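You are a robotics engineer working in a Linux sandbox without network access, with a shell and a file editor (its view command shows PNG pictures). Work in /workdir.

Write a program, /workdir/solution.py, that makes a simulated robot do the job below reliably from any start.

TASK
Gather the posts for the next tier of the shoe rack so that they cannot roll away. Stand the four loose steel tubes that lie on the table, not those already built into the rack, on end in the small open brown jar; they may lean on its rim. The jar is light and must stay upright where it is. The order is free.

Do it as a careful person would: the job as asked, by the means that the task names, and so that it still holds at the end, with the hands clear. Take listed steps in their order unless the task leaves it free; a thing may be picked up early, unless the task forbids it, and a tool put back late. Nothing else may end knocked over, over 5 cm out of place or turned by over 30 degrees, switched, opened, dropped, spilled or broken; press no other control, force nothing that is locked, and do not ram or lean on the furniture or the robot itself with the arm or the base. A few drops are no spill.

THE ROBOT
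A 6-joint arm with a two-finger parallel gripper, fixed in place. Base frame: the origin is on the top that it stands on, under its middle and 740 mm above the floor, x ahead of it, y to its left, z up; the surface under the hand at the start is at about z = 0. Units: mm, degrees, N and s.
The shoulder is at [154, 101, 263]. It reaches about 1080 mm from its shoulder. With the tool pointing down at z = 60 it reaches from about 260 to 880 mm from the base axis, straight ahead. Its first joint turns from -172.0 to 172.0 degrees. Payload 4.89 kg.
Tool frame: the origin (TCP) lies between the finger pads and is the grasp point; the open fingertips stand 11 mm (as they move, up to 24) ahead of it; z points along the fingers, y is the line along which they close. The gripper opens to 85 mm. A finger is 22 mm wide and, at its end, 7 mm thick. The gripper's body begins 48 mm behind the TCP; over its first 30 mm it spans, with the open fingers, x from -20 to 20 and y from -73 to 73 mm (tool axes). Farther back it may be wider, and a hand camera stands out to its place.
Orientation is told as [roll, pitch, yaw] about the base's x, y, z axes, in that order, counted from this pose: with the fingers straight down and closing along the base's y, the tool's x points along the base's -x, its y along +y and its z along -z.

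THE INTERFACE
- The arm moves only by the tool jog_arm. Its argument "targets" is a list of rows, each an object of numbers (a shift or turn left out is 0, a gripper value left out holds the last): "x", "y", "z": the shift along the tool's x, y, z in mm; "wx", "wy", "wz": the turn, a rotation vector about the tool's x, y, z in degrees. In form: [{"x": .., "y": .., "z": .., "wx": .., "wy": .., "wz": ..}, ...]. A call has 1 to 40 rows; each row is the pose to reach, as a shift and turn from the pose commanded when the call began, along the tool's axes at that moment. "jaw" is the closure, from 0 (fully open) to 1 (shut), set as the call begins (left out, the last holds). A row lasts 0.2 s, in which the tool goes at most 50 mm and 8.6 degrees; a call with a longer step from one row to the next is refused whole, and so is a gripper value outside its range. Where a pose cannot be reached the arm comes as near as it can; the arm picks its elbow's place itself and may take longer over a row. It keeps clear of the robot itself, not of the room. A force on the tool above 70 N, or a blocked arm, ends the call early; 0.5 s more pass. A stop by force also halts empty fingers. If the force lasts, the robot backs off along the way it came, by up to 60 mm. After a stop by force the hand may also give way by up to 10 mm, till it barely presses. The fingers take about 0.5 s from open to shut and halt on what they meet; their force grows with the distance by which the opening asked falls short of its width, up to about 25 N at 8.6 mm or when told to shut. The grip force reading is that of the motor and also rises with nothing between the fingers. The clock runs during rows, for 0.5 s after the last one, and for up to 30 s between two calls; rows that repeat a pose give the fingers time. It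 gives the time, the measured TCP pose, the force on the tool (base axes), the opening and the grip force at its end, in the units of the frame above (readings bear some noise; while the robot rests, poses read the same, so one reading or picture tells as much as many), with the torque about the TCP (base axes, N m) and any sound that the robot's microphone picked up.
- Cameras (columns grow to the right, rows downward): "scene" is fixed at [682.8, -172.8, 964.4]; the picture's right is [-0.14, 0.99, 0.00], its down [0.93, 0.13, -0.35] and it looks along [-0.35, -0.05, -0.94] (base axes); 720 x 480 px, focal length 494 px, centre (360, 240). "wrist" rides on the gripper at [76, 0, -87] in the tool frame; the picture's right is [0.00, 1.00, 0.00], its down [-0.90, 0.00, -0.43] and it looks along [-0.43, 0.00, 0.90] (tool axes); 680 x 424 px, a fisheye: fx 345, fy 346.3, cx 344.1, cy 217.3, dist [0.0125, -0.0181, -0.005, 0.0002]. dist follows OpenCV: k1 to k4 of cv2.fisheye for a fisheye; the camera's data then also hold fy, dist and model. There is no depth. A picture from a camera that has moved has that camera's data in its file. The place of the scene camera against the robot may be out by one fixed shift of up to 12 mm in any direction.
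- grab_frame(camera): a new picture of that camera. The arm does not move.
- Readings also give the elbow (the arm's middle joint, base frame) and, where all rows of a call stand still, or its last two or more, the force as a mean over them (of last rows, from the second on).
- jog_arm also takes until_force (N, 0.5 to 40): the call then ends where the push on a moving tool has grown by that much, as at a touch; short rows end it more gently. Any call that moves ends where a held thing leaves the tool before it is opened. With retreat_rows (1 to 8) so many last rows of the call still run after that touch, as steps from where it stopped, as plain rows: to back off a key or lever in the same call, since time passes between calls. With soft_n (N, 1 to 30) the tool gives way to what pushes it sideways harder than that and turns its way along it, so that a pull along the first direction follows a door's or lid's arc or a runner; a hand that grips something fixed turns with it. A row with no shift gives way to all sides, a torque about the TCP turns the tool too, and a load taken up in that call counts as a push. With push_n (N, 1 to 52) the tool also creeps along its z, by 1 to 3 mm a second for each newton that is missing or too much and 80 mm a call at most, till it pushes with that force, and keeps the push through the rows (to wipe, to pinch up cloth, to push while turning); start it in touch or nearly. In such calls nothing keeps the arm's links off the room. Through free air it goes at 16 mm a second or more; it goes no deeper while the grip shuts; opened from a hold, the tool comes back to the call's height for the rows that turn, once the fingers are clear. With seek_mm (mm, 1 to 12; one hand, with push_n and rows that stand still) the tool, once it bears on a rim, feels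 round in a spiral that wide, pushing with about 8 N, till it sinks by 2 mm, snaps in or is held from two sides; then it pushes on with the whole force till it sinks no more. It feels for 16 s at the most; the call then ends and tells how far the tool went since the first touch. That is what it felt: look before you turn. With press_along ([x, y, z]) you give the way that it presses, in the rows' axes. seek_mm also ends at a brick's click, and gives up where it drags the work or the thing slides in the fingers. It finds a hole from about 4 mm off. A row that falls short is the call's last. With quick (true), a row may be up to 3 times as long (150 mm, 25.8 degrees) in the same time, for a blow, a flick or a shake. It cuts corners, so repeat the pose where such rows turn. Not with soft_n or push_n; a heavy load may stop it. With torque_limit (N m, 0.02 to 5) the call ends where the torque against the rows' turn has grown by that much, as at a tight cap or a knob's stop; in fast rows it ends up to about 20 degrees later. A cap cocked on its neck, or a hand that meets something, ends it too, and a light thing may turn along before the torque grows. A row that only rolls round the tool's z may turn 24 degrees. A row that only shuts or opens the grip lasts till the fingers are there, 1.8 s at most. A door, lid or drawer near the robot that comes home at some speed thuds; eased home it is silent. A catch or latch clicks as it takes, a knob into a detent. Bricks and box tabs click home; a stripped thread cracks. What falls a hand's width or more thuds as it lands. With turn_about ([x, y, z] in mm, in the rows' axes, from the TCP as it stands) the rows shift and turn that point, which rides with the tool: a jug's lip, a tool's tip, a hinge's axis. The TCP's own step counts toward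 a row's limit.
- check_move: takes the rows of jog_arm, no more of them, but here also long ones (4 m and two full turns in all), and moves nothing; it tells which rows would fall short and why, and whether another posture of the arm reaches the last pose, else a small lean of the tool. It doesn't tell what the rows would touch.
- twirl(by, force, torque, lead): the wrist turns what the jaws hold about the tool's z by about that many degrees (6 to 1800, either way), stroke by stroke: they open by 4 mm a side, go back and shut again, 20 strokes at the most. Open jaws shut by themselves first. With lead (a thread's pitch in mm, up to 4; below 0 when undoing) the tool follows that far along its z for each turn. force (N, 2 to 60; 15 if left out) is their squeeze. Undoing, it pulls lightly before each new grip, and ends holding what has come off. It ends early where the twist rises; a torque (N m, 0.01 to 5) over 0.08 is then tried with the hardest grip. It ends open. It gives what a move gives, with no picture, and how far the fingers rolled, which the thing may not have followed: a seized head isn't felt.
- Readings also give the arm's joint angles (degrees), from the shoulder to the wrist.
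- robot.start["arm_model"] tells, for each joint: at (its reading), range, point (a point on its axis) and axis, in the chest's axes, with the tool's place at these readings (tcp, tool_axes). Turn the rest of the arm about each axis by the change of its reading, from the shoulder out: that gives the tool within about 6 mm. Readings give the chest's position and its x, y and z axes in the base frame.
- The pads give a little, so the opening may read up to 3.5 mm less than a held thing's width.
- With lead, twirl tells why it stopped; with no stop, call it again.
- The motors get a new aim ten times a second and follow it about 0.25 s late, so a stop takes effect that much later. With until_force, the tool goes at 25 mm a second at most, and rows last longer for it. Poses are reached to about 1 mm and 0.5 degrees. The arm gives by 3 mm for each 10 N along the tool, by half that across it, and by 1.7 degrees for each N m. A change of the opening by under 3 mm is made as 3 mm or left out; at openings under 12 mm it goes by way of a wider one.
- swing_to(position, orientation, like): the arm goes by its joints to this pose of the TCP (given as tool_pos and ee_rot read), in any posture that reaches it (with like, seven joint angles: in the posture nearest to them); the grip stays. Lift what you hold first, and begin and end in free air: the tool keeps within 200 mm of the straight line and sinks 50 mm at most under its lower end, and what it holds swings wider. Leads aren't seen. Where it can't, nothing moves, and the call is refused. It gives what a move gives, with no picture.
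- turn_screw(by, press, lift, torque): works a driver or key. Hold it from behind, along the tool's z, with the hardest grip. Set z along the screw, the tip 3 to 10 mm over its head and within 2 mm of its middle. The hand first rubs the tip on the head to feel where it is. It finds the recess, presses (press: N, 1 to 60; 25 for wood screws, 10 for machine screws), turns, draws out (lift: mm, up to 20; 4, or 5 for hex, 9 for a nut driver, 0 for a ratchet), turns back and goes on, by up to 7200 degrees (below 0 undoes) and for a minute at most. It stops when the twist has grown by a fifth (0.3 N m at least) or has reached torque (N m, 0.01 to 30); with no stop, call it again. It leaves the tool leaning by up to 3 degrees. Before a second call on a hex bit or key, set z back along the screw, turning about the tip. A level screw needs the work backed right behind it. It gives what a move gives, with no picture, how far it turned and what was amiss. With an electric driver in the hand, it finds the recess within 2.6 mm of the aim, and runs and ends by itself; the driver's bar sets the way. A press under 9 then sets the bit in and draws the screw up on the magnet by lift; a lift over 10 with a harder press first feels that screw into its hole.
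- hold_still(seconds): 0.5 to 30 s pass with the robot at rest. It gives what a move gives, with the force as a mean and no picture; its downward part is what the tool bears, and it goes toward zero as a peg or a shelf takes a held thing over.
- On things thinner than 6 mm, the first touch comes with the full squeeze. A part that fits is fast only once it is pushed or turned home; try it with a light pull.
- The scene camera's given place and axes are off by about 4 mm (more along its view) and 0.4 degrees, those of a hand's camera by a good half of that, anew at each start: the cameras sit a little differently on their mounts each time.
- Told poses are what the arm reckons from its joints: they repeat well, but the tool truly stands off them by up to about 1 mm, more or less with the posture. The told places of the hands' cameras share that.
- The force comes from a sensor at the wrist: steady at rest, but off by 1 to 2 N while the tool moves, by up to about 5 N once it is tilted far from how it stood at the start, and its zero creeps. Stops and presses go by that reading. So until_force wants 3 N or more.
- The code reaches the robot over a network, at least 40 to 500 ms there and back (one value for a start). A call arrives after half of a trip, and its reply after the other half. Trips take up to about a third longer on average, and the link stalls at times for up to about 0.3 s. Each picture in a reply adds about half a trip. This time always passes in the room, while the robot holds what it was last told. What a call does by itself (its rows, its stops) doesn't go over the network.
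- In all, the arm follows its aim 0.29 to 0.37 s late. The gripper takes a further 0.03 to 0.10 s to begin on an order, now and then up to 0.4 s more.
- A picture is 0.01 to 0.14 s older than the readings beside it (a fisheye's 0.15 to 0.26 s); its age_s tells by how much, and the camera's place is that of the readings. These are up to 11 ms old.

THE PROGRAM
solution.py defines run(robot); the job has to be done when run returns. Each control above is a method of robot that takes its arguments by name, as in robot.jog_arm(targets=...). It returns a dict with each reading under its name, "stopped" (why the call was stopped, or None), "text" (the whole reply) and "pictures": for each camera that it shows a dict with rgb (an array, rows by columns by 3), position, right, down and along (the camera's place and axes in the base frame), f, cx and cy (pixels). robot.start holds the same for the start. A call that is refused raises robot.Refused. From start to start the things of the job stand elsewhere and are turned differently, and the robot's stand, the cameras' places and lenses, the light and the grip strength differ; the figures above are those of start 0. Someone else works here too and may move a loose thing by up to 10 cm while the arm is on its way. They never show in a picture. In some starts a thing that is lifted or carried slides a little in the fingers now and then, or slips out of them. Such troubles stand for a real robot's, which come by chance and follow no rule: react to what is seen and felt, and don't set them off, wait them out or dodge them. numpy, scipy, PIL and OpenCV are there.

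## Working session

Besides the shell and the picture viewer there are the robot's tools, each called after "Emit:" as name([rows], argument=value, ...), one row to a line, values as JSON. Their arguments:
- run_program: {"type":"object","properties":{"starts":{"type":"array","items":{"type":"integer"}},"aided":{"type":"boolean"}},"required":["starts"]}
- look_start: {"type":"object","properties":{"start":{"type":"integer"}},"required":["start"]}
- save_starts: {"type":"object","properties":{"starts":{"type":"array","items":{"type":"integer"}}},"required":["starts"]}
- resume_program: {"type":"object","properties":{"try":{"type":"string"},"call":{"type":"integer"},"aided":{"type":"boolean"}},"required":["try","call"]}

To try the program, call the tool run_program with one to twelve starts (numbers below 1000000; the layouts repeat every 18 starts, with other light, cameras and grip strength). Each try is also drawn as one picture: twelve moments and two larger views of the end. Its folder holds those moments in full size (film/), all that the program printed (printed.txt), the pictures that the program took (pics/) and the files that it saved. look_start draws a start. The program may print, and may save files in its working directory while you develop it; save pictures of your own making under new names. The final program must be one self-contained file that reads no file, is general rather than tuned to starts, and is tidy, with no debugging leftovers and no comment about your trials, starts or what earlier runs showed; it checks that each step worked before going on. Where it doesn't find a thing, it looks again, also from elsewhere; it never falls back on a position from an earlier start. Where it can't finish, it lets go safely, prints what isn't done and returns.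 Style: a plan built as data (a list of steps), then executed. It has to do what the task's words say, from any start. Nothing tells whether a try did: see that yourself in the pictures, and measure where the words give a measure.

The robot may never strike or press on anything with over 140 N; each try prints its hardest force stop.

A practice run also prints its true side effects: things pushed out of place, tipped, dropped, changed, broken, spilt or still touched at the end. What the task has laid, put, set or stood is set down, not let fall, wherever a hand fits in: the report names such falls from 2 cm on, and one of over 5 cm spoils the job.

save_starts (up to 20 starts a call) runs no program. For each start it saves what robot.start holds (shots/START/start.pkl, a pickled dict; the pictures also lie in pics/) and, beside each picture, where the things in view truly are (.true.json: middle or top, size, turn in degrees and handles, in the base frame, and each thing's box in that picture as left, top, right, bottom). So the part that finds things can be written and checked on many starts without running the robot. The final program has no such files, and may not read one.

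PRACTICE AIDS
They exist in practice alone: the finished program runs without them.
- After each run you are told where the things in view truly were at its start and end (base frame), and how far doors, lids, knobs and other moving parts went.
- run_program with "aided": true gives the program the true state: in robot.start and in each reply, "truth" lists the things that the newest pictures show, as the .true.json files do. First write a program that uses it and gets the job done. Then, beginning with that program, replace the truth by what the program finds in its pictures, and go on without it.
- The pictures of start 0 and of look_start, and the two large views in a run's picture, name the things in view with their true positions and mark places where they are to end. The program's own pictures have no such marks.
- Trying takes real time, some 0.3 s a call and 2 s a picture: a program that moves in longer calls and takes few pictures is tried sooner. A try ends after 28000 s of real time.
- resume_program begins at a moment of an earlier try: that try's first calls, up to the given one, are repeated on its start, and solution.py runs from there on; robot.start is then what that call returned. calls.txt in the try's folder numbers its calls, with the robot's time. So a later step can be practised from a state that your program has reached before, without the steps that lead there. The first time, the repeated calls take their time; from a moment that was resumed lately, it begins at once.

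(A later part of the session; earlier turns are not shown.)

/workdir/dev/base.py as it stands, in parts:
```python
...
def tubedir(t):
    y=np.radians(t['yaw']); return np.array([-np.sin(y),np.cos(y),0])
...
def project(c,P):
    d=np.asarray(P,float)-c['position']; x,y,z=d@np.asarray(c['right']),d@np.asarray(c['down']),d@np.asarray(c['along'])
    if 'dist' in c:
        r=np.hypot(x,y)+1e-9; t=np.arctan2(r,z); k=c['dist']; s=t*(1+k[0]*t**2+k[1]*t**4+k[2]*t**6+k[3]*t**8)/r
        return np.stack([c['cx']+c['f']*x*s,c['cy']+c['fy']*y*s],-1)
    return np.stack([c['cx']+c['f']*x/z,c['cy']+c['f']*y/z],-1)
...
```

Emit:
run_program(starts=[0,2,4,7,10,12,13,15], aided=true)

```text
start 0: the program ran to its end; ended at 99 s after 69 calls; force stops 0; side effects: none; picture: runs/005_start0/film.png
truly, at the start (base frame, mm): loose steel tube middle [537.0, -15.0, 5.0], turned -45.0 degrees; brown jar middle [395.0, -442.0, 40.0], turned 168.0 degrees; loose steel tube middle [579.0, -57.0, 5.0], turned -45.0 degrees; loose steel tube middle [622.0, -99.0, 5.0], turned -45.0 degrees; loose steel tube middle [551.0, -297.0, 5.0], turned -45.0 degrees; phone middle [684.0, -193.0, 50.0], turned -84.0 degrees; flat side panel middle [421.0, 24.0, 0.0], its own corners [[305.0, -10.0, 0.0], [383.0, -91.0, 0.0], [538.0, 59.0, 0.0], [460.0, 139.0, 0.0]], 100% lying open; flask cup middle [794.0, -429.0, 232.0], turned -25.0 degrees; flat side panel middle [470.0, 62.0, 1.0], its own corners [[353.0, 32.0, 1.0], [427.0, -51.0, 1.0], [588.0, 91.0, 0.0], [514.0, 175.0, 0.0]], 100% lying open; mate cup middle [725.0, -360.0, 49.0], turned -45.0 degrees; carton lid middle [793.0, -180.0, 55.0], turned to -0.0 degrees (shut 0.0, open 170.0)
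truly, at the end (base frame, mm): loose steel tube middle [536.0, -15.0, 5.0], turned -45.0 degrees; brown jar middle [395.0, -442.0, 40.0], turned 168.0 degrees; loose steel tube middle [579.0, -57.0, 5.0], turned -45.0 degrees; loose steel tube middle [622.0, -99.0, 5.0], turned -45.0 degrees; loose steel tube middle [551.0, -297.0, 5.0], turned -45.0 degrees; phone middle [684.0, -193.0, 50.0], turned -85.0 degrees; carton lid middle [794.0, -181.0, 55.0], turned to -0.0 degrees (shut 0.0, open 170.0); green carton middle [794.0, -181.0, 27.0], turned -84.0 degrees; flat side panel middle [470.0, 62.0, 1.0], its own corners [[353.0, 32.0, 1.0], [427.0, -51.0, 1.0], [588.0, 91.0, 0.0], [514.0, 175.0, 0.0]], 100% lying open; flat side panel middle [421.0, 24.0, 0.0], its own corners [[305.0, -10.0, 0.0], [383.0, -91.0, 0.0], [538.0, 59.0, 0.0], [460.0, 139.0, 0.0]], 100% lying open; instruction leaflet middle [907.0, -205.0, 54.0], its own corners [[842.0, -91.0, 64.0], [866.0, -330.0, 67.0], [975.0, -317.0, 61.0], [948.0, -80.0, 38.0]], 100% lying open; blue tub middle [922.0, -28.0, 37.0], turned -45.0 degrees; mate cup middle [725.0, -360.0, 49.0], turned -45.0 degrees; clear plastic bag middle [971.0, -80.0, 73.0], its own corners [[841.0, -2.0, 64.0], [942.0, -252.0, 60.0], [1123.0, -196.0, 92.0], [1003.0, 106.0, 60.0]], 90% lying open; flask cup middle [794.0, -429.0, 232.0], turned -25.0 degrees; vacuum flask middle [794.0, -429.0, 118.0], turned -25.0 degrees
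truly, parts that move: carton lid turns from 0 (shut) to 170 (open) degrees: -0 at the start, -0 to -0 on the way, -0 at the end; drill chuck turns from 0 (shut) to 360 (open) degrees: -0 at the start, -0 to -0 on the way, -0 at the end
(45, 18) grip 24.5 l30 t13 ax1 up-0 y0 o10 | l200 t15 ax-0 up-0 y0 o10 | vert t19 ax-0 up-0 y-0 o10 | mv t21 ax0 up-1 y0 o10 | dn t22 ax0 up-1 y1 o10 | back t26 ax-0 up-0 y1 o10
(45, 40) grip 25.3 l30 t45 ax-0 up0 y-0 o10 | l200 t47 ax0 up-0 y-0 o10 | vert t51 ax0 up-0 y-0 o10 | mv t53 ax-0 up-1 y-0 o10 | dn t54 ax1 up-0 y0 o10 | back t58 ax0 up-0 y0 o10
(30, 40) grip 24.6 l30 t77 ax1 up0 y-0 o10 | l200 t79 ax1 up-0 y-0 o10 | vert t83 ax1 up-0 y-1 o10 | mv t85 ax1 up-1 y-0 o10 | dn t86 ax1 up0 y0 o10 | back t90 ax1 up-1 y1 o10

start 2: the program ran to its end; ended at 98 s after 69 calls; force stops 0; side effects: none; picture: runs/005_start2/film.png
truly, at the start (base frame, mm): loose steel tube middle [537.0, -15.0, 5.0], turned -45.0 degrees; brown jar middle [262.0, -164.0, 40.0], turned 148.0 degrees; loose steel tube middle [579.0, -57.0, 5.0], turned -45.0 degrees; loose steel tube middle [622.0, -99.0, 5.0], turned -45.0 degrees; loose steel tube middle [551.0, -297.0, 5.0], turned -45.0 degrees
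truly, at the end (base frame, mm): loose steel tube middle [537.0, -14.0, 5.0], turned -45.0 degrees; brown jar middle [262.0, -164.0, 40.0], turned 148.0 degrees; loose steel tube middle [579.0, -57.0, 5.0], turned -45.0 degrees; loose steel tube middle [621.0, -99.0, 5.0], turned -45.0 degrees; loose steel tube middle [551.0, -297.0, 5.0], turned -45.0 degrees; phone middle [684.0, -193.0, 49.0], turned -84.0 degrees; carton lid middle [794.0, -181.0, 55.0], turned to -0.0 degrees (shut 0.0, open 170.0); green carton middle [794.0, -181.0, 27.0], turned -84.0 degrees; flat side panel middle [470.0, 62.0, 1.0], its own corners [[353.0, 32.0, 1.0], [427.0, -51.0, 1.0], [588.0, 91.0, 0.0], [514.0, 175.0, 0.0]], 100% lying open; flat side panel middle [421.0, 24.0, 0.0], its own corners [[305.0, -10.0, 0.0], [383.0, -91.0, 0.0], [538.0, 59.0, 0.0], [460.0, 139.0, 0.0]], 100% lying open; instruction leaflet middle [907.0, -205.0, 54.0], its own corners [[842.0, -91.0, 64.0], [866.0, -330.0, 67.0], [975.0, -317.0, 61.0], [948.0, -80.0, 39.0]], 100% lying open; blue tub middle [922.0, -28.0, 37.0], turned -45.0 degrees; mate cup middle [725.0, -360.0, 49.0], turned -45.0 degrees; clear plastic bag middle [971.0, -80.0, 73.0], its own corners [[841.0, -2.0, 64.0], [942.0, -252.0, 60.0], [1123.0, -196.0, 92.0], [1003.0, 106.0, 60.0]], 90% lying open; flask cup middle [794.0, -429.0, 232.0], turned -25.0 degrees; vacuum flask middle [794.0, -429.0, 118.0], turned -25.0 degrees
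truly, parts that move: carton lid turns from 0 (shut) to 170 (open) degrees: -0 at the start, -0 to -0 on the way, -0 at the end; drill chuck turns from 0 (shut) to 360 (open) degrees: -0 at the start, -0 to -0 on the way, -0 at the end
(45, 18) grip 26.1 l30 t14 ax0 up0 y-0 o10 | l200 t16 ax0 up-0 y-0 o10 | vert t20 ax0 up0 y-1 o10 | mv t21 ax0 up0 y-0 o10 | dn t22 ax1 up0 y-0 o10 | back t26 ax1 up0 y-0 o10
(45, 40) grip 26.4 l30 t45 ax-0 up0 y-0 o10 | l200 t47 ax-0 up0 y-1 o10 | vert t51 ax-0 up0 y-0 o10 | mv t53 ax1 up0 y-1 o10 | dn t54 ax0 up0 y-1 o10 | back t58 ax-0 up0 y-1 o10
(30, 40) grip 26.3 l30 t77 ax0 up0 y0 o10 | l200 t79 ax1 up-0 y-0 o10 | vert t83 ax1 up0 y0 o10 | mv t85 ax1 up1 y0 o10 | dn t86 ax1 up1 y0 o10 | back t90 ax1 up0 y-0 o10

start 4: the program ran to its end; ended at 99 s after 69 calls; force stops 0; side effects: none; picture: runs/005_start4/film.png
truly, at the start (base frame, mm): loose steel tube middle [537.0, -15.0, 5.0], turned -45.0 degrees; brown jar middle [325.0, -408.0, 40.0], turned 80.0 degrees; loose steel tube middle [579.0, -57.0, 5.0], turned -45.0 degrees; loose steel tube middle [622.0, -99.0, 5.0], turned -45.0 degrees; loose steel tube middle [551.0, -297.0, 5.0], turned -45.0 degrees; flat side panel middle [421.0, 24.0, 0.0], its own corners [[305.0, -10.0, 0.0], [383.0, -91.0, 0.0], [538.0, 59.0, 0.0], [460.0, 139.0, 0.0]], 100% lying open; flat side panel middle [470.0, 62.0, 1.0], its own corners [[353.0, 32.0, 1.0], [427.0, -51.0, 1.0], [588.0, 91.0, 0.0], [514.0, 175.0, 0.0]], 100% lying open; inner tier steel tube middle [187.0, 190.0, 211.0], turned -119.0 degrees; phone middle [684.0, -193.0, 50.0], turned -84.0 degrees; panel sleeve middle [184.0, 192.0, 211.0], turned -119.0 degrees
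truly, at the end (base frame, mm): loose steel tube middle [537.0, -15.0, 5.0], turned -45.0 degrees; brown jar middle [325.0, -408.0, 40.0], turned 80.0 degrees; loose steel tube middle [579.0, -57.0, 5.0], turned -45.0 degrees; loose steel tube middle [621.0, -100.0, 5.0], turned -45.0 degrees; loose steel tube middle [551.0, -297.0, 5.0], turned -45.0 degrees; phone middle [684.0, -193.0, 49.0], turned -84.0 degrees; carton lid middle [794.0, -181.0, 55.0], turned to -0.0 degrees (shut 0.0, open 170.0); green carton middle [794.0, -181.0, 27.0], turned -84.0 degrees; flat side panel middle [470.0, 62.0, 1.0], its own corners [[353.0, 32.0, 1.0], [427.0, -51.0, 1.0], [588.0, 91.0, 0.0], [514.0, 175.0, 0.0]], 100% lying open; flat side panel middle [421.0, 24.0, 0.0], its own corners [[305.0, -10.0, 0.0], [383.0, -91.0, 0.0], [538.0, 59.0, 0.0], [460.0, 139.0, 0.0]], 100% lying open; instruction leaflet middle [908.0, -205.0, 54.0], its own corners [[842.0, -91.0, 64.0], [867.0, -330.0, 67.0], [976.0, -317.0, 61.0], [948.0, -80.0, 38.0]], 100% lying open; blue tub middle [922.0, -28.0, 37.0], turned -45.0 degrees; mate cup middle [725.0, -360.0, 49.0], turned -45.0 degrees; clear plastic bag middle [971.0, -80.0, 73.0], its own corners [[841.0, -2.0, 64.0], [942.0, -252.0, 59.0], [1123.0, -196.0, 92.0], [1003.0, 106.0, 60.0]], 90% lying open; flask cup middle [794.0, -429.0, 232.0], turned -25.0 degrees; vacuum flask middle [794.0, -429.0, 118.0], turned -25.0 degrees
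truly, parts that move: carton lid turns from 0 (shut) to 170 (open) degrees: -0 at the start, -0 to -0 on the way, -0 at the end; drill chuck turns from 0 (shut) to 360 (open) degrees: -0 at the start, -0 to -0 on the way, -0 at the end
(45, 18) grip 21.9 l30 t13 ax-0 up-0 y0 o10 | l200 t15 ax0 up-0 y0 o10 | vert t19 ax1 up-0 y0 o10 | mv t21 ax0 up-1 y0 o10 | dn t22 ax1 up0 y0 o10 | back t26 ax-0 up-3 y-0 o10
(45, 40) grip 21.8 l30 t45 ax-0 up0 y-1 o10 | l200 t47 ax0 up0 y-1 o10 | vert t51 ax0 up-0 y0 o10 | mv t53 ax-0 up-0 y0 o10 | dn t54 ax0 up-1 y-0 o10 | back t58 ax0 up0 y-0 o10
(30, 40) grip 21.8 l30 t78 ax1 up1 y-0 o10 | l200 t80 ax1 up0 y-0 o10 | vert t84 ax1 up0 y-0 o10 | mv t86 ax1 up-0 y-1 o10 | dn t87 ax0 up0 y-0 o10 | back t91 ax1 up0 y0 o10

start 7: the program ran to its end; ended at 103 s after 69 calls; force stops 0; side effects: none; picture: runs/005_start7/film.png
truly, at the start (base frame, mm): loose steel tube middle [537.0, -15.0, 5.0], turned -45.0 degrees; brown jar middle [386.0, -397.0, 40.0], turned 54.0 degrees; loose steel tube middle [579.0, -57.0, 5.0], turned -45.0 degrees; loose steel tube middle [622.0, -99.0, 5.0], turned -45.0 degrees; loose steel tube middle [551.0, -297.0, 5.0], turned -45.0 degrees; flat side panel middle [470.0, 62.0, 1.0], its own corners [[353.0, 32.0, 1.0], [427.0, -51.0, 1.0], [588.0, 91.0, 0.0], [514.0, 175.0, 0.0]], 100% lying open; flat side panel middle [421.0, 24.0, 0.0], its own corners [[305.0, -10.0, 0.0], [383.0, -91.0, 0.0], [538.0, 59.0, 0.0], [460.0, 139.0, 0.0]], 100% lying open; rack shelf middle [360.0, 326.0, 110.0], turned -119.0 degrees; inner tier side panel middle [184.0, 192.0, 110.0], its own corners [[135.0, 219.0, 18.0], [233.0, 165.0, 18.0], [233.0, 165.0, 202.0], [135.0, 219.0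, 202.0]], 5% lying open; rack shelf middle [647.0, 284.0, 23.0], turned -45.0 degrees; phone middle [684.0, -193.0, 50.0], turned -84.0 degrees
truly, at the end (base frame, mm): loose steel tube middle [536.0, -14.0, 5.0], turned -45.0 degrees; brown jar middle [386.0, -397.0, 40.0], turned 54.0 degrees; loose steel tube middle [579.0, -56.0, 5.0], turned -45.0 degrees; loose steel tube middle [621.0, -99.0, 5.0], turned -45.0 degrees; loose steel tube middle [551.0, -297.0, 5.0], turned -45.0 degrees; phone middle [684.0, -193.0, 49.0], turned -85.0 degrees; carton lid middle [794.0, -181.0, 55.0], turned to -0.0 degrees (shut 0.0, open 170.0); green carton middle [794.0, -181.0, 27.0], turned -85.0 degrees; flat side panel middle [470.0, 62.0, 1.0], its own corners [[353.0, 32.0, 1.0], [427.0, -51.0, 1.0], [588.0, 91.0, 0.0], [514.0, 175.0, 0.0]], 100% lying open; flat side panel middle [421.0, 24.0, 0.0], its own corners [[305.0, -10.0, 0.0], [383.0, -91.0, 0.0], [538.0, 59.0, 0.0], [460.0, 139.0, 0.0]], 100% lying open; instruction leaflet middle [907.0, -205.0, 54.0], its own corners [[841.0, -91.0, 64.0], [866.0, -330.0, 67.0], [975.0, -317.0, 61.0], [948.0, -80.0, 39.0]], 100% lying open; blue tub middle [922.0, -28.0, 37.0], turned -45.0 degrees; mate cup middle [725.0, -360.0, 49.0], turned -45.0 degrees; clear plastic bag middle [971.0, -80.0, 73.0], its own corners [[841.0, -2.0, 64.0], [941.0, -252.0, 60.0], [1123.0, -196.0, 92.0], [1003.0, 106.0, 60.0]], 90% lying open; flask cup middle [794.0, -429.0, 232.0], turned -25.0 degrees; vacuum flask middle [794.0, -429.0, 118.0], turned -25.0 degrees
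truly, parts that move: carton lid turns from 0 (shut) to 170 (open) degrees: -0 at the start, -0 to -0 on the way, -0 at the end; drill chuck turns from 0 (shut) to 360 (open) degrees: -0 at the start, -0 to -0 on the way, -0 at the end
(45, 18) grip 28.9 l30 t13 ax0 up0 y1 o10 | l200 t15 ax-0 up1 y-0 o10 | vert t19 ax2 up1 y1 o10 | mv t21 ax2 up1 y1 o10 | dn t22 ax2 up0 y2 o10 | back t26 ax-0 up0 y-1 o10
(45, 40) grip 28.7 l30 t46 ax0 up0 y-0 o10 | l200 t48 ax-0 up-1 y1 o10 | vert t53 ax2 up0 y1 o10 | mv t54 ax2 up-0 y1 o10 | dn t56 ax2 up0 y0 o10 | back t60 ax-0 up-0 y0 o10
(30, 40) grip 29.1 l30 t80 ax1 up1 y0 o10 | l200 t82 ax0 up-0 y-0 o10 | vert t86 ax3 up-2 y0 o10 | mv t88 ax2 up-2 y1 o10 | dn t90 ax3 up-2 y0 o10 | back t94 ax0 up-2 y0 o10

start 10: the program ran to its end; ended at 96 s after 69 calls; force stops 0; side effects: none; picture: runs/005_start10/film.png
truly, at the start (base frame, mm): loose steel tube middle [537.0, -15.0, 5.0], turned -45.0 degrees; brown jar middle [282.0, -213.0, 40.0], turned 46.0 degrees; loose steel tube middle [579.0, -57.0, 5.0], turned -45.0 degrees; loose steel tube middle [622.0, -99.0, 5.0], turned -45.0 degrees; loose steel tube middle [551.0, -297.0, 5.0], turned -45.0 degrees; phone middle [684.0, -193.0, 50.0], turned -84.0 degrees; flat side panel middle [421.0, 24.0, 0.0], its own corners [[305.0, -10.0, 0.0], [383.0, -91.0, 0.0], [538.0, 59.0, 0.0], [460.0, 139.0, 0.0]], 100% lying open; flask cup middle [794.0, -429.0, 232.0], turned -25.0 degrees; mate cup middle [725.0, -360.0, 49.0], turned -45.0 degrees; flat side panel middle [470.0, 62.0, 1.0], its own corners [[353.0, 32.0, 1.0], [427.0, -51.0, 1.0], [588.0, 91.0, 0.0], [514.0, 175.0, 0.0]], 100% lying open; carton lid middle [793.0, -180.0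, 55.0], turned to -0.0 degrees (shut 0.0, open 170.0)
truly, at the end (base frame, mm): loose steel tube middle [536.0, -16.0, 5.0], turned -45.0 degrees; brown jar middle [282.0, -213.0, 40.0], turned 46.0 degrees; loose steel tube middle [579.0, -57.0, 5.0], turned -45.0 degrees; loose steel tube middle [621.0, -99.0, 5.0], turned -45.0 degrees; loose steel tube middle [551.0, -297.0, 5.0], turned -45.0 degrees; phone middle [684.0, -193.0, 50.0], turned -84.0 degrees; carton lid middle [794.0, -181.0, 55.0], turned to -0.0 degrees (shut 0.0, open 170.0); green carton middle [794.0, -181.0, 27.0], turned -84.0 degrees; flat side panel middle [470.0, 62.0, 1.0], its own corners [[353.0, 32.0, 1.0], [427.0, -51.0, 1.0], [588.0, 91.0, 0.0], [514.0, 175.0, 0.0]], 100% lying open; flat side panel middle [421.0, 24.0, 0.0], its own corners [[305.0, -10.0, 0.0], [383.0, -91.0, 0.0], [538.0, 59.0, 0.0], [460.0, 139.0, 0.0]], 100% lying open; instruction leaflet middle [907.0, -205.0, 54.0], its own corners [[842.0, -91.0, 64.0], [865.0, -330.0, 67.0], [974.0, -317.0, 61.0], [948.0, -80.0, 39.0]], 100% lying open; blue tub middle [922.0, -28.0, 37.0], turned -45.0 degrees; mate cup middle [725.0, -360.0, 49.0], turned -45.0 degrees; clear plastic bag middle [971.0, -80.0, 73.0], its own corners [[841.0, -2.0, 64.0], [941.0, -252.0, 60.0], [1123.0, -196.0, 92.0], [1003.0, 106.0, 60.0]], 90% lying open; vacuum flask middle [794.0, -429.0, 118.0], turned -25.0 degrees; black case middle [892.0, -333.0, 28.0], turned -84.0 degrees
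truly, parts that move: carton lid turns from 0 (shut) to 170 (open) degrees: -0 at the start, -0 to -0 on the way, -0 at the end; drill chuck turns from 0 (shut) to 360 (open) degrees: -0 at the start, -0 to -0 on the way, -0 at the end
(45, 18) grip 21.5 l30 t12 ax0 up1 y0 o10 | l200 t14 ax-0 up1 y1 o10 | vert t18 ax0 up0 y1 o10 | mv t20 ax1 up1 y0 o10 | dn t21 ax1 up-0 y0 o10 | back t25 ax0 up0 y0 o10
(45, 40) grip 20.6 l30 t44 ax0 up0 y0 o10 | l200 t46 ax-1 up1 y-1 o10 | vert t50 ax0 up-0 y1 o10 | mv t51 ax0 up-0 y0 o10 | dn t52 ax-0 up-0 y-0 o10 | back t56 ax-0 up0 y0 o10
(30, 40) grip 20.4 l30 t75 ax1 up1 y1 o10 | l200 t77 ax-0 up0 y0 o10 | vert t81 ax2 up0 y1 o10 | mv t83 ax1 up1 y0 o10 | dn t84 ax1 up1 y1 o10 | back t88 ax1 up0 y1 o10

start 12: the program ran to its end; ended at 124 s after 69 calls; force stops 0; side effects: none; picture: runs/005_start12/film.png
truly, at the start (base frame, mm): loose steel tube middle [537.0, -15.0, 5.0], turned -45.0 degrees; brown jar middle [383.0, -211.0, 40.0], turned 58.0 degrees; loose steel tube middle [579.0, -57.0, 5.0], turned -45.0 degrees; loose steel tube middle [622.0, -100.0, 5.0], turned -45.0 degrees; loose steel tube middle [551.0, -298.0, 5.0], turned -45.0 degrees; flask cup middle [794.0, -429.0, 232.0], turned -25.0 degrees; mate cup middle [725.0, -360.0, 49.0], turned -45.0 degrees; phone middle [684.0, -193.0, 50.0], turned -85.0 degrees; vacuum flask middle [794.0, -429.0, 118.0], turned -25.0 degrees; carton lid middle [793.0, -180.0, 55.0], turned to -0.0 degrees (shut 0.0, open 170.0); green carton middle [793.0, -180.0, 27.0], turned -84.0 degrees
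truly, at the end (base frame, mm): loose steel tube middle [537.0, -16.0, 5.0], turned -45.0 degrees; brown jar middle [383.0, -211.0, 40.0], turned 58.0 degrees; loose steel tube middle [579.0, -57.0, 5.0], turned -45.0 degrees; loose steel tube middle [621.0, -101.0, 5.0], turned -45.0 degrees; loose steel tube middle [551.0, -298.0, 5.0], turned -45.0 degrees; phone middle [684.0, -193.0, 49.0], turned -85.0 degrees; carton lid middle [795.0, -182.0, 55.0], turned to -0.0 degrees (shut 0.0, open 170.0); green carton middle [795.0, -182.0, 27.0], turned -85.0 degrees; flat side panel middle [470.0, 62.0, 1.0], its own corners [[353.0, 32.0, 1.0], [427.0, -52.0, 1.0], [588.0, 91.0, 0.0], [514.0, 175.0, 0.0]], 100% lying open; instruction leaflet middle [908.0, -205.0, 55.0], its own corners [[842.0, -91.0, 64.0], [866.0, -330.0, 67.0], [975.0, -318.0, 61.0], [948.0, -81.0, 38.0]], 100% lying open; flat side panel middle [421.0, 24.0, 0.0], its own corners [[305.0, -10.0, 0.0], [383.0, -91.0, 0.0], [538.0, 58.0, 0.0], [460.0, 139.0, 0.0]], 100% lying open; blue tub middle [922.0, -28.0, 37.0], turned -45.0 degrees; mate cup middle [725.0, -360.0, 49.0], turned -45.0 degrees; clear plastic bag middle [971.0, -80.0, 73.0], its own corners [[841.0, -3.0, 64.0], [942.0, -252.0, 59.0], [1123.0, -196.0, 92.0], [1003.0, 105.0, 60.0]], 90% lying open; flask cup middle [794.0, -429.0, 232.0], turned -25.0 degrees; drill chuck middle [1020.0, 53.0, 180.0], turned to -0.0 degrees (shut 0.0, open 360.0)
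truly, parts that move: carton lid turns from 0 (shut) to 170 (open) degrees: -0 at the start, -0 to -0 on the way, -0 at the end; drill chuck turns from 0 (shut) to 360 (open) degrees: -0 at the start, -0 to -0 on the way, -0 at the end
(45, 18) grip 39.5 l30 t15 ax-0 up1 y-0 o10 | l200 t18 ax-0 up-0 y0 o10 | vert t23 ax0 up0 y0 o10 | mv t25 ax1 up0 y-0 o10 | dn t27 ax0 up0 y-0 o10 | back t32 ax1 up-1 y1 o10
(45, 40) grip 39.6 l30 t56 ax0 up0 y0 o10 | l200 t59 ax0 up1 y1 o10 | vert t63 ax0 up-0 y1 o10 | mv t66 ax1 up0 y0 o10 | dn t68 ax1 up0 y0 o10 | back t72 ax1 up-0 y1 o10
(30, 40) grip 39.4 l30 t96 ax1 up0 y0 o10 | l200 t99 ax1 up-1 y-0 o10 | vert t104 ax1 up-0 y1 o10 | mv t106 ax1 up-0 y0 o10 | dn t108 ax1 up-0 y0 o10 | back t113 ax1 up-0 y0 o10

start 13: the program ran to its end; ended at 104 s after 69 calls; force stops 0; side effects: none; picture: runs/005_start13/film.png
truly, at the start (base frame, mm): loose steel tube middle [537.0, -15.0, 5.0], turned -45.0 degrees; brown jar middle [390.0, -178.0, 40.0], turned 117.0 degrees; loose steel tube middle [579.0, -57.0, 5.0], turned -45.0 degrees; loose steel tube middle [622.0, -99.0, 5.0], turned -45.0 degrees; loose steel tube middle [551.0, -297.0, 5.0], turned -45.0 degrees; flask cup middle [794.0, -429.0, 232.0], turned -25.0 degrees; phone middle [684.0, -193.0, 50.0], turned -84.0 degrees; mate cup middle [725.0, -360.0, 49.0], turned -45.0 degrees; carton lid middle [793.0, -180.0, 55.0], turned to -0.0 degrees (shut 0.0, open 170.0); vacuum flask middle [794.0, -429.0, 118.0], turned -25.0 degrees; green carton middle [793.0, -180.0, 27.0], turned -84.0 degrees; instruction leaflet middle [906.0, -205.0, 54.0], its own corners [[841.0, -91.0, 64.0], [864.0, -329.0, 66.0], [974.0, -318.0, 61.0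], [948.0, -80.0, 39.0]], 100% lying open; black case middle [892.0, -333.0, 28.0], turned -84.0 degrees
truly, at the end (base frame, mm): loose steel tube middle [536.0, -16.0, 5.0], turned -45.0 degrees; brown jar middle [390.0, -178.0, 40.0], turned 117.0 degrees; loose steel tube middle [579.0, -58.0, 5.0], turned -45.0 degrees; loose steel tube middle [622.0, -99.0, 5.0], turned -45.0 degrees; loose steel tube middle [551.0, -297.0, 5.0], turned -45.0 degrees; phone middle [684.0, -193.0, 49.0], turned -85.0 degrees; carton lid middle [794.0, -181.0, 55.0], turned to -0.0 degrees (shut 0.0, open 170.0); green carton middle [794.0, -181.0, 27.0], turned -84.0 degrees; flat side panel middle [470.0, 62.0, 1.0], its own corners [[353.0, 32.0, 1.0], [427.0, -51.0, 1.0], [588.0, 91.0, 0.0], [514.0, 175.0, 0.0]], 100% lying open; flat side panel middle [421.0, 24.0, 0.0], its own corners [[305.0, -10.0, 0.0], [383.0, -91.0, 0.0], [538.0, 59.0, 0.0], [460.0, 139.0, 0.0]], 100% lying open; instruction leaflet middle [907.0, -205.0, 54.0], its own corners [[842.0, -91.0, 64.0], [866.0, -330.0, 67.0], [975.0, -317.0, 61.0], [948.0, -80.0, 38.0]], 100% lying open; blue tub middle [922.0, -28.0, 37.0], turned -45.0 degrees; mate cup middle [725.0, -360.0, 49.0], turned -45.0 degrees; clear plastic bag middle [971.0, -80.0, 73.0], its own corners [[841.0, -2.0, 64.0], [942.0, -252.0, 60.0], [1123.0, -196.0, 92.0], [1003.0, 106.0, 60.0]], 90% lying open; flask cup middle [794.0, -429.0, 232.0], turned -25.0 degrees; drill chuck middle [1020.0, 53.0, 180.0], turned to -0.0 degrees (shut 0.0, open 360.0)
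truly, parts that move: carton lid turns from 0 (shut) to 170 (open) degrees: -0 at the start, -0 to -0 on the way, -0 at the end; drill chuck turns from 0 (shut) to 360 (open) degrees: -0 at the start, -0 to -0 on the way, -0 at the end
(45, 18) grip 23.8 l30 t13 ax0 up0 y-0 o10 | l200 t16 ax0 up-2 y-1 o10 | vert t20 ax0 up-3 y-0 o10 | mv t22 ax-0 up-3 y-1 o10 | dn t23 ax0 up-3 y-0 o10 | back t27 ax0 up-7 y-0 o10
(45, 40) grip 23.8 l30 t48 ax-0 up-0 y0 o10 | l200 t50 ax0 up1 y0 o10 | vert t54 ax0 up0 y-0 o10 | mv t56 ax-0 up0 y0 o10 | dn t57 ax-0 up0 y1 o10 | back t61 ax1 up-0 y0 o10
(30, 40) grip 23.2 l30 t82 ax1 up0 y1 o10 | l200 t84 ax1 up-0 y-0 o10 | vert t88 ax1 up0 y0 o10 | mv t90 ax-0 up-0 y1 o10 | dn t91 ax1 up1 y0 o10 | back t96 ax1 up0 y0 o10

start 15: the program ran to its end; ended at 96 s after 69 calls; force stops 0; side effects: none; picture: runs/005_start15/film.png
truly, at the start (base frame, mm): loose steel tube middle [537.0, -15.0, 5.0], turned -45.0 degrees; brown jar middle [440.0, -445.0, 40.0], turned 13.0 degrees; loose steel tube middle [579.0, -57.0, 5.0], turned -45.0 degrees; loose steel tube middle [622.0, -99.0, 5.0], turned -45.0 degrees; loose steel tube middle [551.0, -297.0, 5.0], turned -45.0 degrees
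truly, at the end (base frame, mm): loose steel tube middle [536.0, -16.0, 5.0], turned -45.0 degrees; brown jar middle [440.0, -445.0, 40.0], turned 13.0 degrees; loose steel tube middle [580.0, -57.0, 5.0], turned -45.0 degrees; loose steel tube middle [620.0, -101.0, 5.0], turned -44.0 degrees; loose steel tube middle [551.0, -297.0, 5.0], turned -45.0 degrees; phone middle [684.0, -193.0, 49.0], turned -85.0 degrees; carton lid middle [794.0, -181.0, 55.0], turned to -0.0 degrees (shut 0.0, open 170.0); green carton middle [794.0, -181.0, 27.0], turned -85.0 degrees; flat side panel middle [470.0, 62.0, 1.0], its own corners [[353.0, 32.0, 1.0], [427.0, -51.0, 1.0], [588.0, 91.0, 0.0], [514.0, 175.0, 0.0]], 100% lying open; flat side panel middle [421.0, 24.0, 0.0], its own corners [[305.0, -10.0, 0.0], [383.0, -91.0, 0.0], [538.0, 59.0, 0.0], [460.0, 139.0, 0.0]], 100% lying open; instruction leaflet middle [907.0, -205.0, 54.0], its own corners [[842.0, -91.0, 64.0], [866.0, -330.0, 67.0], [975.0, -317.0, 61.0], [948.0, -80.0, 39.0]], 100% lying open; blue tub middle [922.0, -28.0, 37.0], turned -45.0 degrees; mate cup middle [725.0, -360.0, 49.0], turned -45.0 degrees; clear plastic bag middle [971.0, -80.0, 73.0], its own corners [[841.0, -2.0, 64.0], [942.0, -252.0, 59.0], [1123.0, -196.0, 92.0], [1003.0, 106.0, 60.0]], 90% lying open; flask cup middle [794.0, -429.0, 232.0], turned -25.0 degrees; vacuum flask middle [794.0, -429.0, 118.0], turned -25.0 degrees
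truly, parts that move: carton lid turns from 0 (shut) to 170 (open) degrees: -0 at the start, -0 to -0 on the way, -0 at the end; drill chuck turns from 0 (shut) to 360 (open) degrees: -0 at the start, -0 to -0 on the way, -0 at the end
(45, 18) grip 38.0 l30 t13 ax0 up1 y-0 o10 | l200 t15 ax0 up0 y-0 o10 | vert t19 ax0 up-2 y0 o10 | mv t20 ax-0 up-2 y0 o10 | dn t22 ax0 up-2 y0 o10 | back t25 ax-1 up-2 y-1 o10
(45, 40) grip 37.6 l30 t44 ax-1 up-1 y-0 o10 | l200 t46 ax-0 up-1 y-0 o10 | vert t50 ax0 up-1 y0 o10 | mv t52 ax-1 up-1 y0 o10 | dn t53 ax-0 up-1 y0 o10 | back t57 ax-1 up-3 y-1 o10
(30, 40) grip 38.6 l30 t75 ax1 up-1 y-0 o10 | l200 t77 ax1 up-1 y-1 o10 | vert t81 ax1 up-0 y0 o10 | mv t83 ax1 up0 y1 o10 | dn t84 ax1 up1 y1 o10 | back t88 ax2 up-0 y-0 o10
```

```bash
cd /workdir; cat > dev/t_col.py <<'EOF'
import sys,json; sys.path.insert(0,'dev'); from base import *
def tones(rgb):
    im=cv2.GaussianBlur(rgb.astype('f4'),(0,0),0.8); g=im.mean(2)
    im=im/np.median(im[g>np.percentile(g,55)],axis=0)
    r,gg,b=im.transpose(2,0,1)
    return im.mean(2),((r-gg)-0.8*np.abs(gg-b))/(im.mean(2)+0.15)
out=[]
for s,c in [(0,'scene'),(3,'scene'),(12,'scene'),(17,'scene'),(2,'scene'),(7,'scene'),(1,'wrist'),(5,'wrist'),(6,'wrist'),(3,'wrist'),(11,'wrist'),(7,'wrist')]:
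    p=pickle.load(open(f'shots/{s}/start.pkl','rb'))['pictures'][c]
    L,red=tones(p['rgb'])
    v=np.dstack([L*120,L*120,L*120+np.clip(red/0.25,0,1)*255]).clip(0,255).astype('u1')
    out.append(cv2.resize(v,(450,300),interpolation=cv2.INTER_AREA))
cv2.imwrite('pics/a.png',np.vstack([np.hstack(out[i:i+3]) for i in range(0,12,3)]))
for s in range(18):
    d=pickle.load(open(f'shots/{s}/start.pkl','rb'))
    for c in ['scene','wrist']:
        for t in json.load(open(f'shots/{s}/pics/000_{c}.true.json'))['things']:
            if 'jar' in t['name'] and 'box' in t:
                b=np.clip(t['box'],0,None); L,red=tones(d['pictures'][c]['rgb']); L=L[b[1]:b[3],b[0]:b[2]]; red=red[b[1]:b[3],b[0]:b[2]]
                if L.size: print(f"{s}{c[0]}",np.percentile(red[L<.55],[25,50,90]).round(2),np.percentile(L[red>.1],[50]).round(2) if (red>.1).any() else 0,end='; ')
EOF
python3 dev/t_col.py
```

```text
0s [0.09 0.12 0.17] [0.32]; 0w [0.11 0.14 0.18] [0.33]; 1s [0.03 0.09 0.15] [0.31]; 1w [0.11 0.14 0.2 ] [0.32]; 2s [0.1  0.13 0.17] [0.35]; 2w [0.06 0.09 0.15] [0.24]; 3s [0.09 0.12 0.18] [0.31]; 3w [0.06 0.1  0.17] [0.18]; 4s [0.1  0.12 0.17] [0.31]; 4w [0.08 0.13 0.17] [0.34]; 5s [0.08 0.11 0.19] [0.26]; 5w [0.03 0.07 0.13] [0.31]; 6s [0.09 0.12 0.17] [0.26]; 7s [0.05 0.09 0.14] [0.35]; 7w [0.11 0.14 0.17] [0.31]; 8s [0.1  0.14 0.2 ] [0.33]; 8w [0.1  0.14 0.19] [0.31]; 9s [0.09 0.12 0.16] [0.29]; 9w [0.12 0.15 0.18] [0.33]; 10s [0.1  0.13 0.18] [0.33]; 10w [-0.01 -0.01  0.  ] 0; 11s [0.08 0.11 0.17] [0.31]; 11w [0.05 0.09 0.16] [0.13]; 12s [0.09 0.12 0.19] [0.27]; 12w [0.04 0.09 0.16] [0.24]; 13s [0.09 0.12 0.18] [0.3]; 14s [0.07 0.1  0.15] [0.3]; 14w [0.11 0.13 0.17] [0.32]; 15s [0.06 0.1  0.17] [0.33]; 15w [0.11 0.14 0.18] [0.3]; 16s [0.03 0.08 0.13] [0.29]; 16w [0.04 0.11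 0.15] [0.3]; 17s [0.05 0.11 0.19] [0.28]; 17w [0.06 0.12 0.18] [0.34]; 
```

View /workdir/pics/a.png

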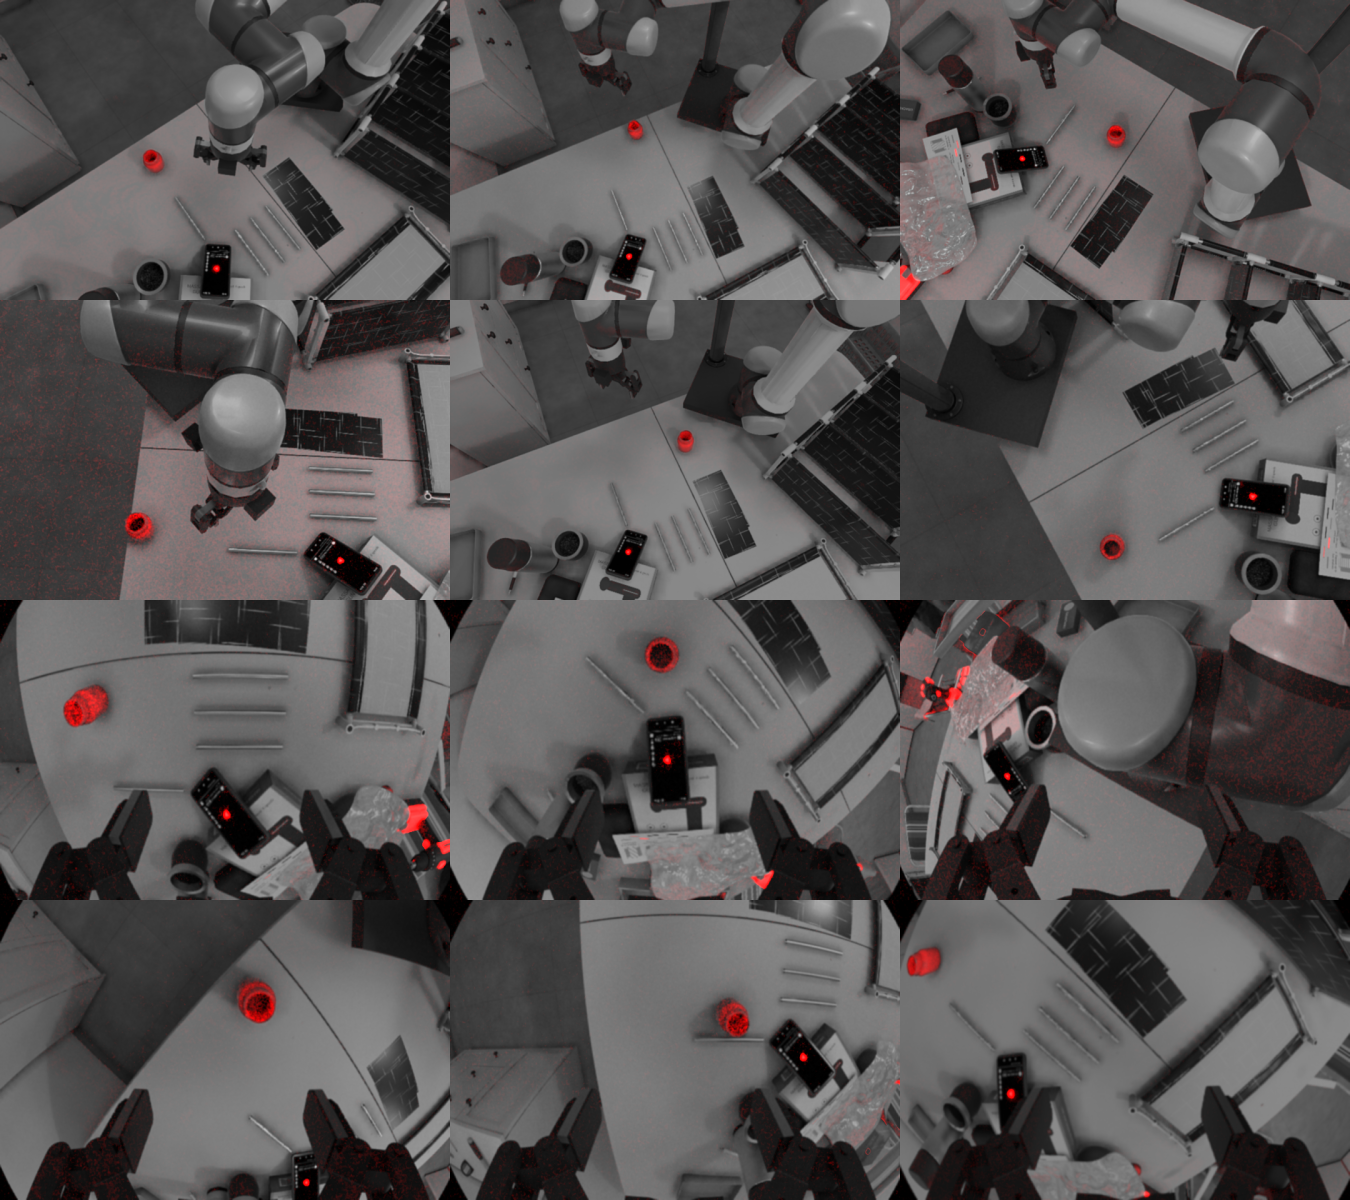

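```bash
cd /workdir; cat > dev/t_prof.py <<'EOF'
import sys,json; sys.path.insert(0,'dev'); from base import *
out=[]
for s in range(18):
    d=pickle.load(open(f'shots/{s}/start.pkl','rb')); row=[]
    T=[t for t in json.load(open(f'shots/{s}/pics/000_scene.true.json'))['things'] if 'loose' in t['name']]
    T.sort(key=lambda t:t['centre'][1])
    for c in ['scene','wrist']:
        p=d['pictures'][c]; g=p['rgb'].astype('f4').mean(2); g/=np.median(g[g>np.percentile(g,55)])
        for t in (T[0],T[2]):
            u=tubedir(t); v=np.cross(Z,u); a,b=np.meshgrid(np.arange(-105,105,.66),np.arange(-22,22,.66))
            uv=project(p,np.array(t['centre'])+a[...,None]*u+b[...,None]*v).astype('f4')
            row.append(cv2.remap(g,uv[...,0],uv[...,1],cv2.INTER_CUBIC))
    out.append(np.hstack(row))
cv2.imwrite('pics/a.png',(np.vstack(out)*160).clip(0,255).astype('u1'))
EOF
python3 dev/t_prof.py
```

```text
(no output)
```

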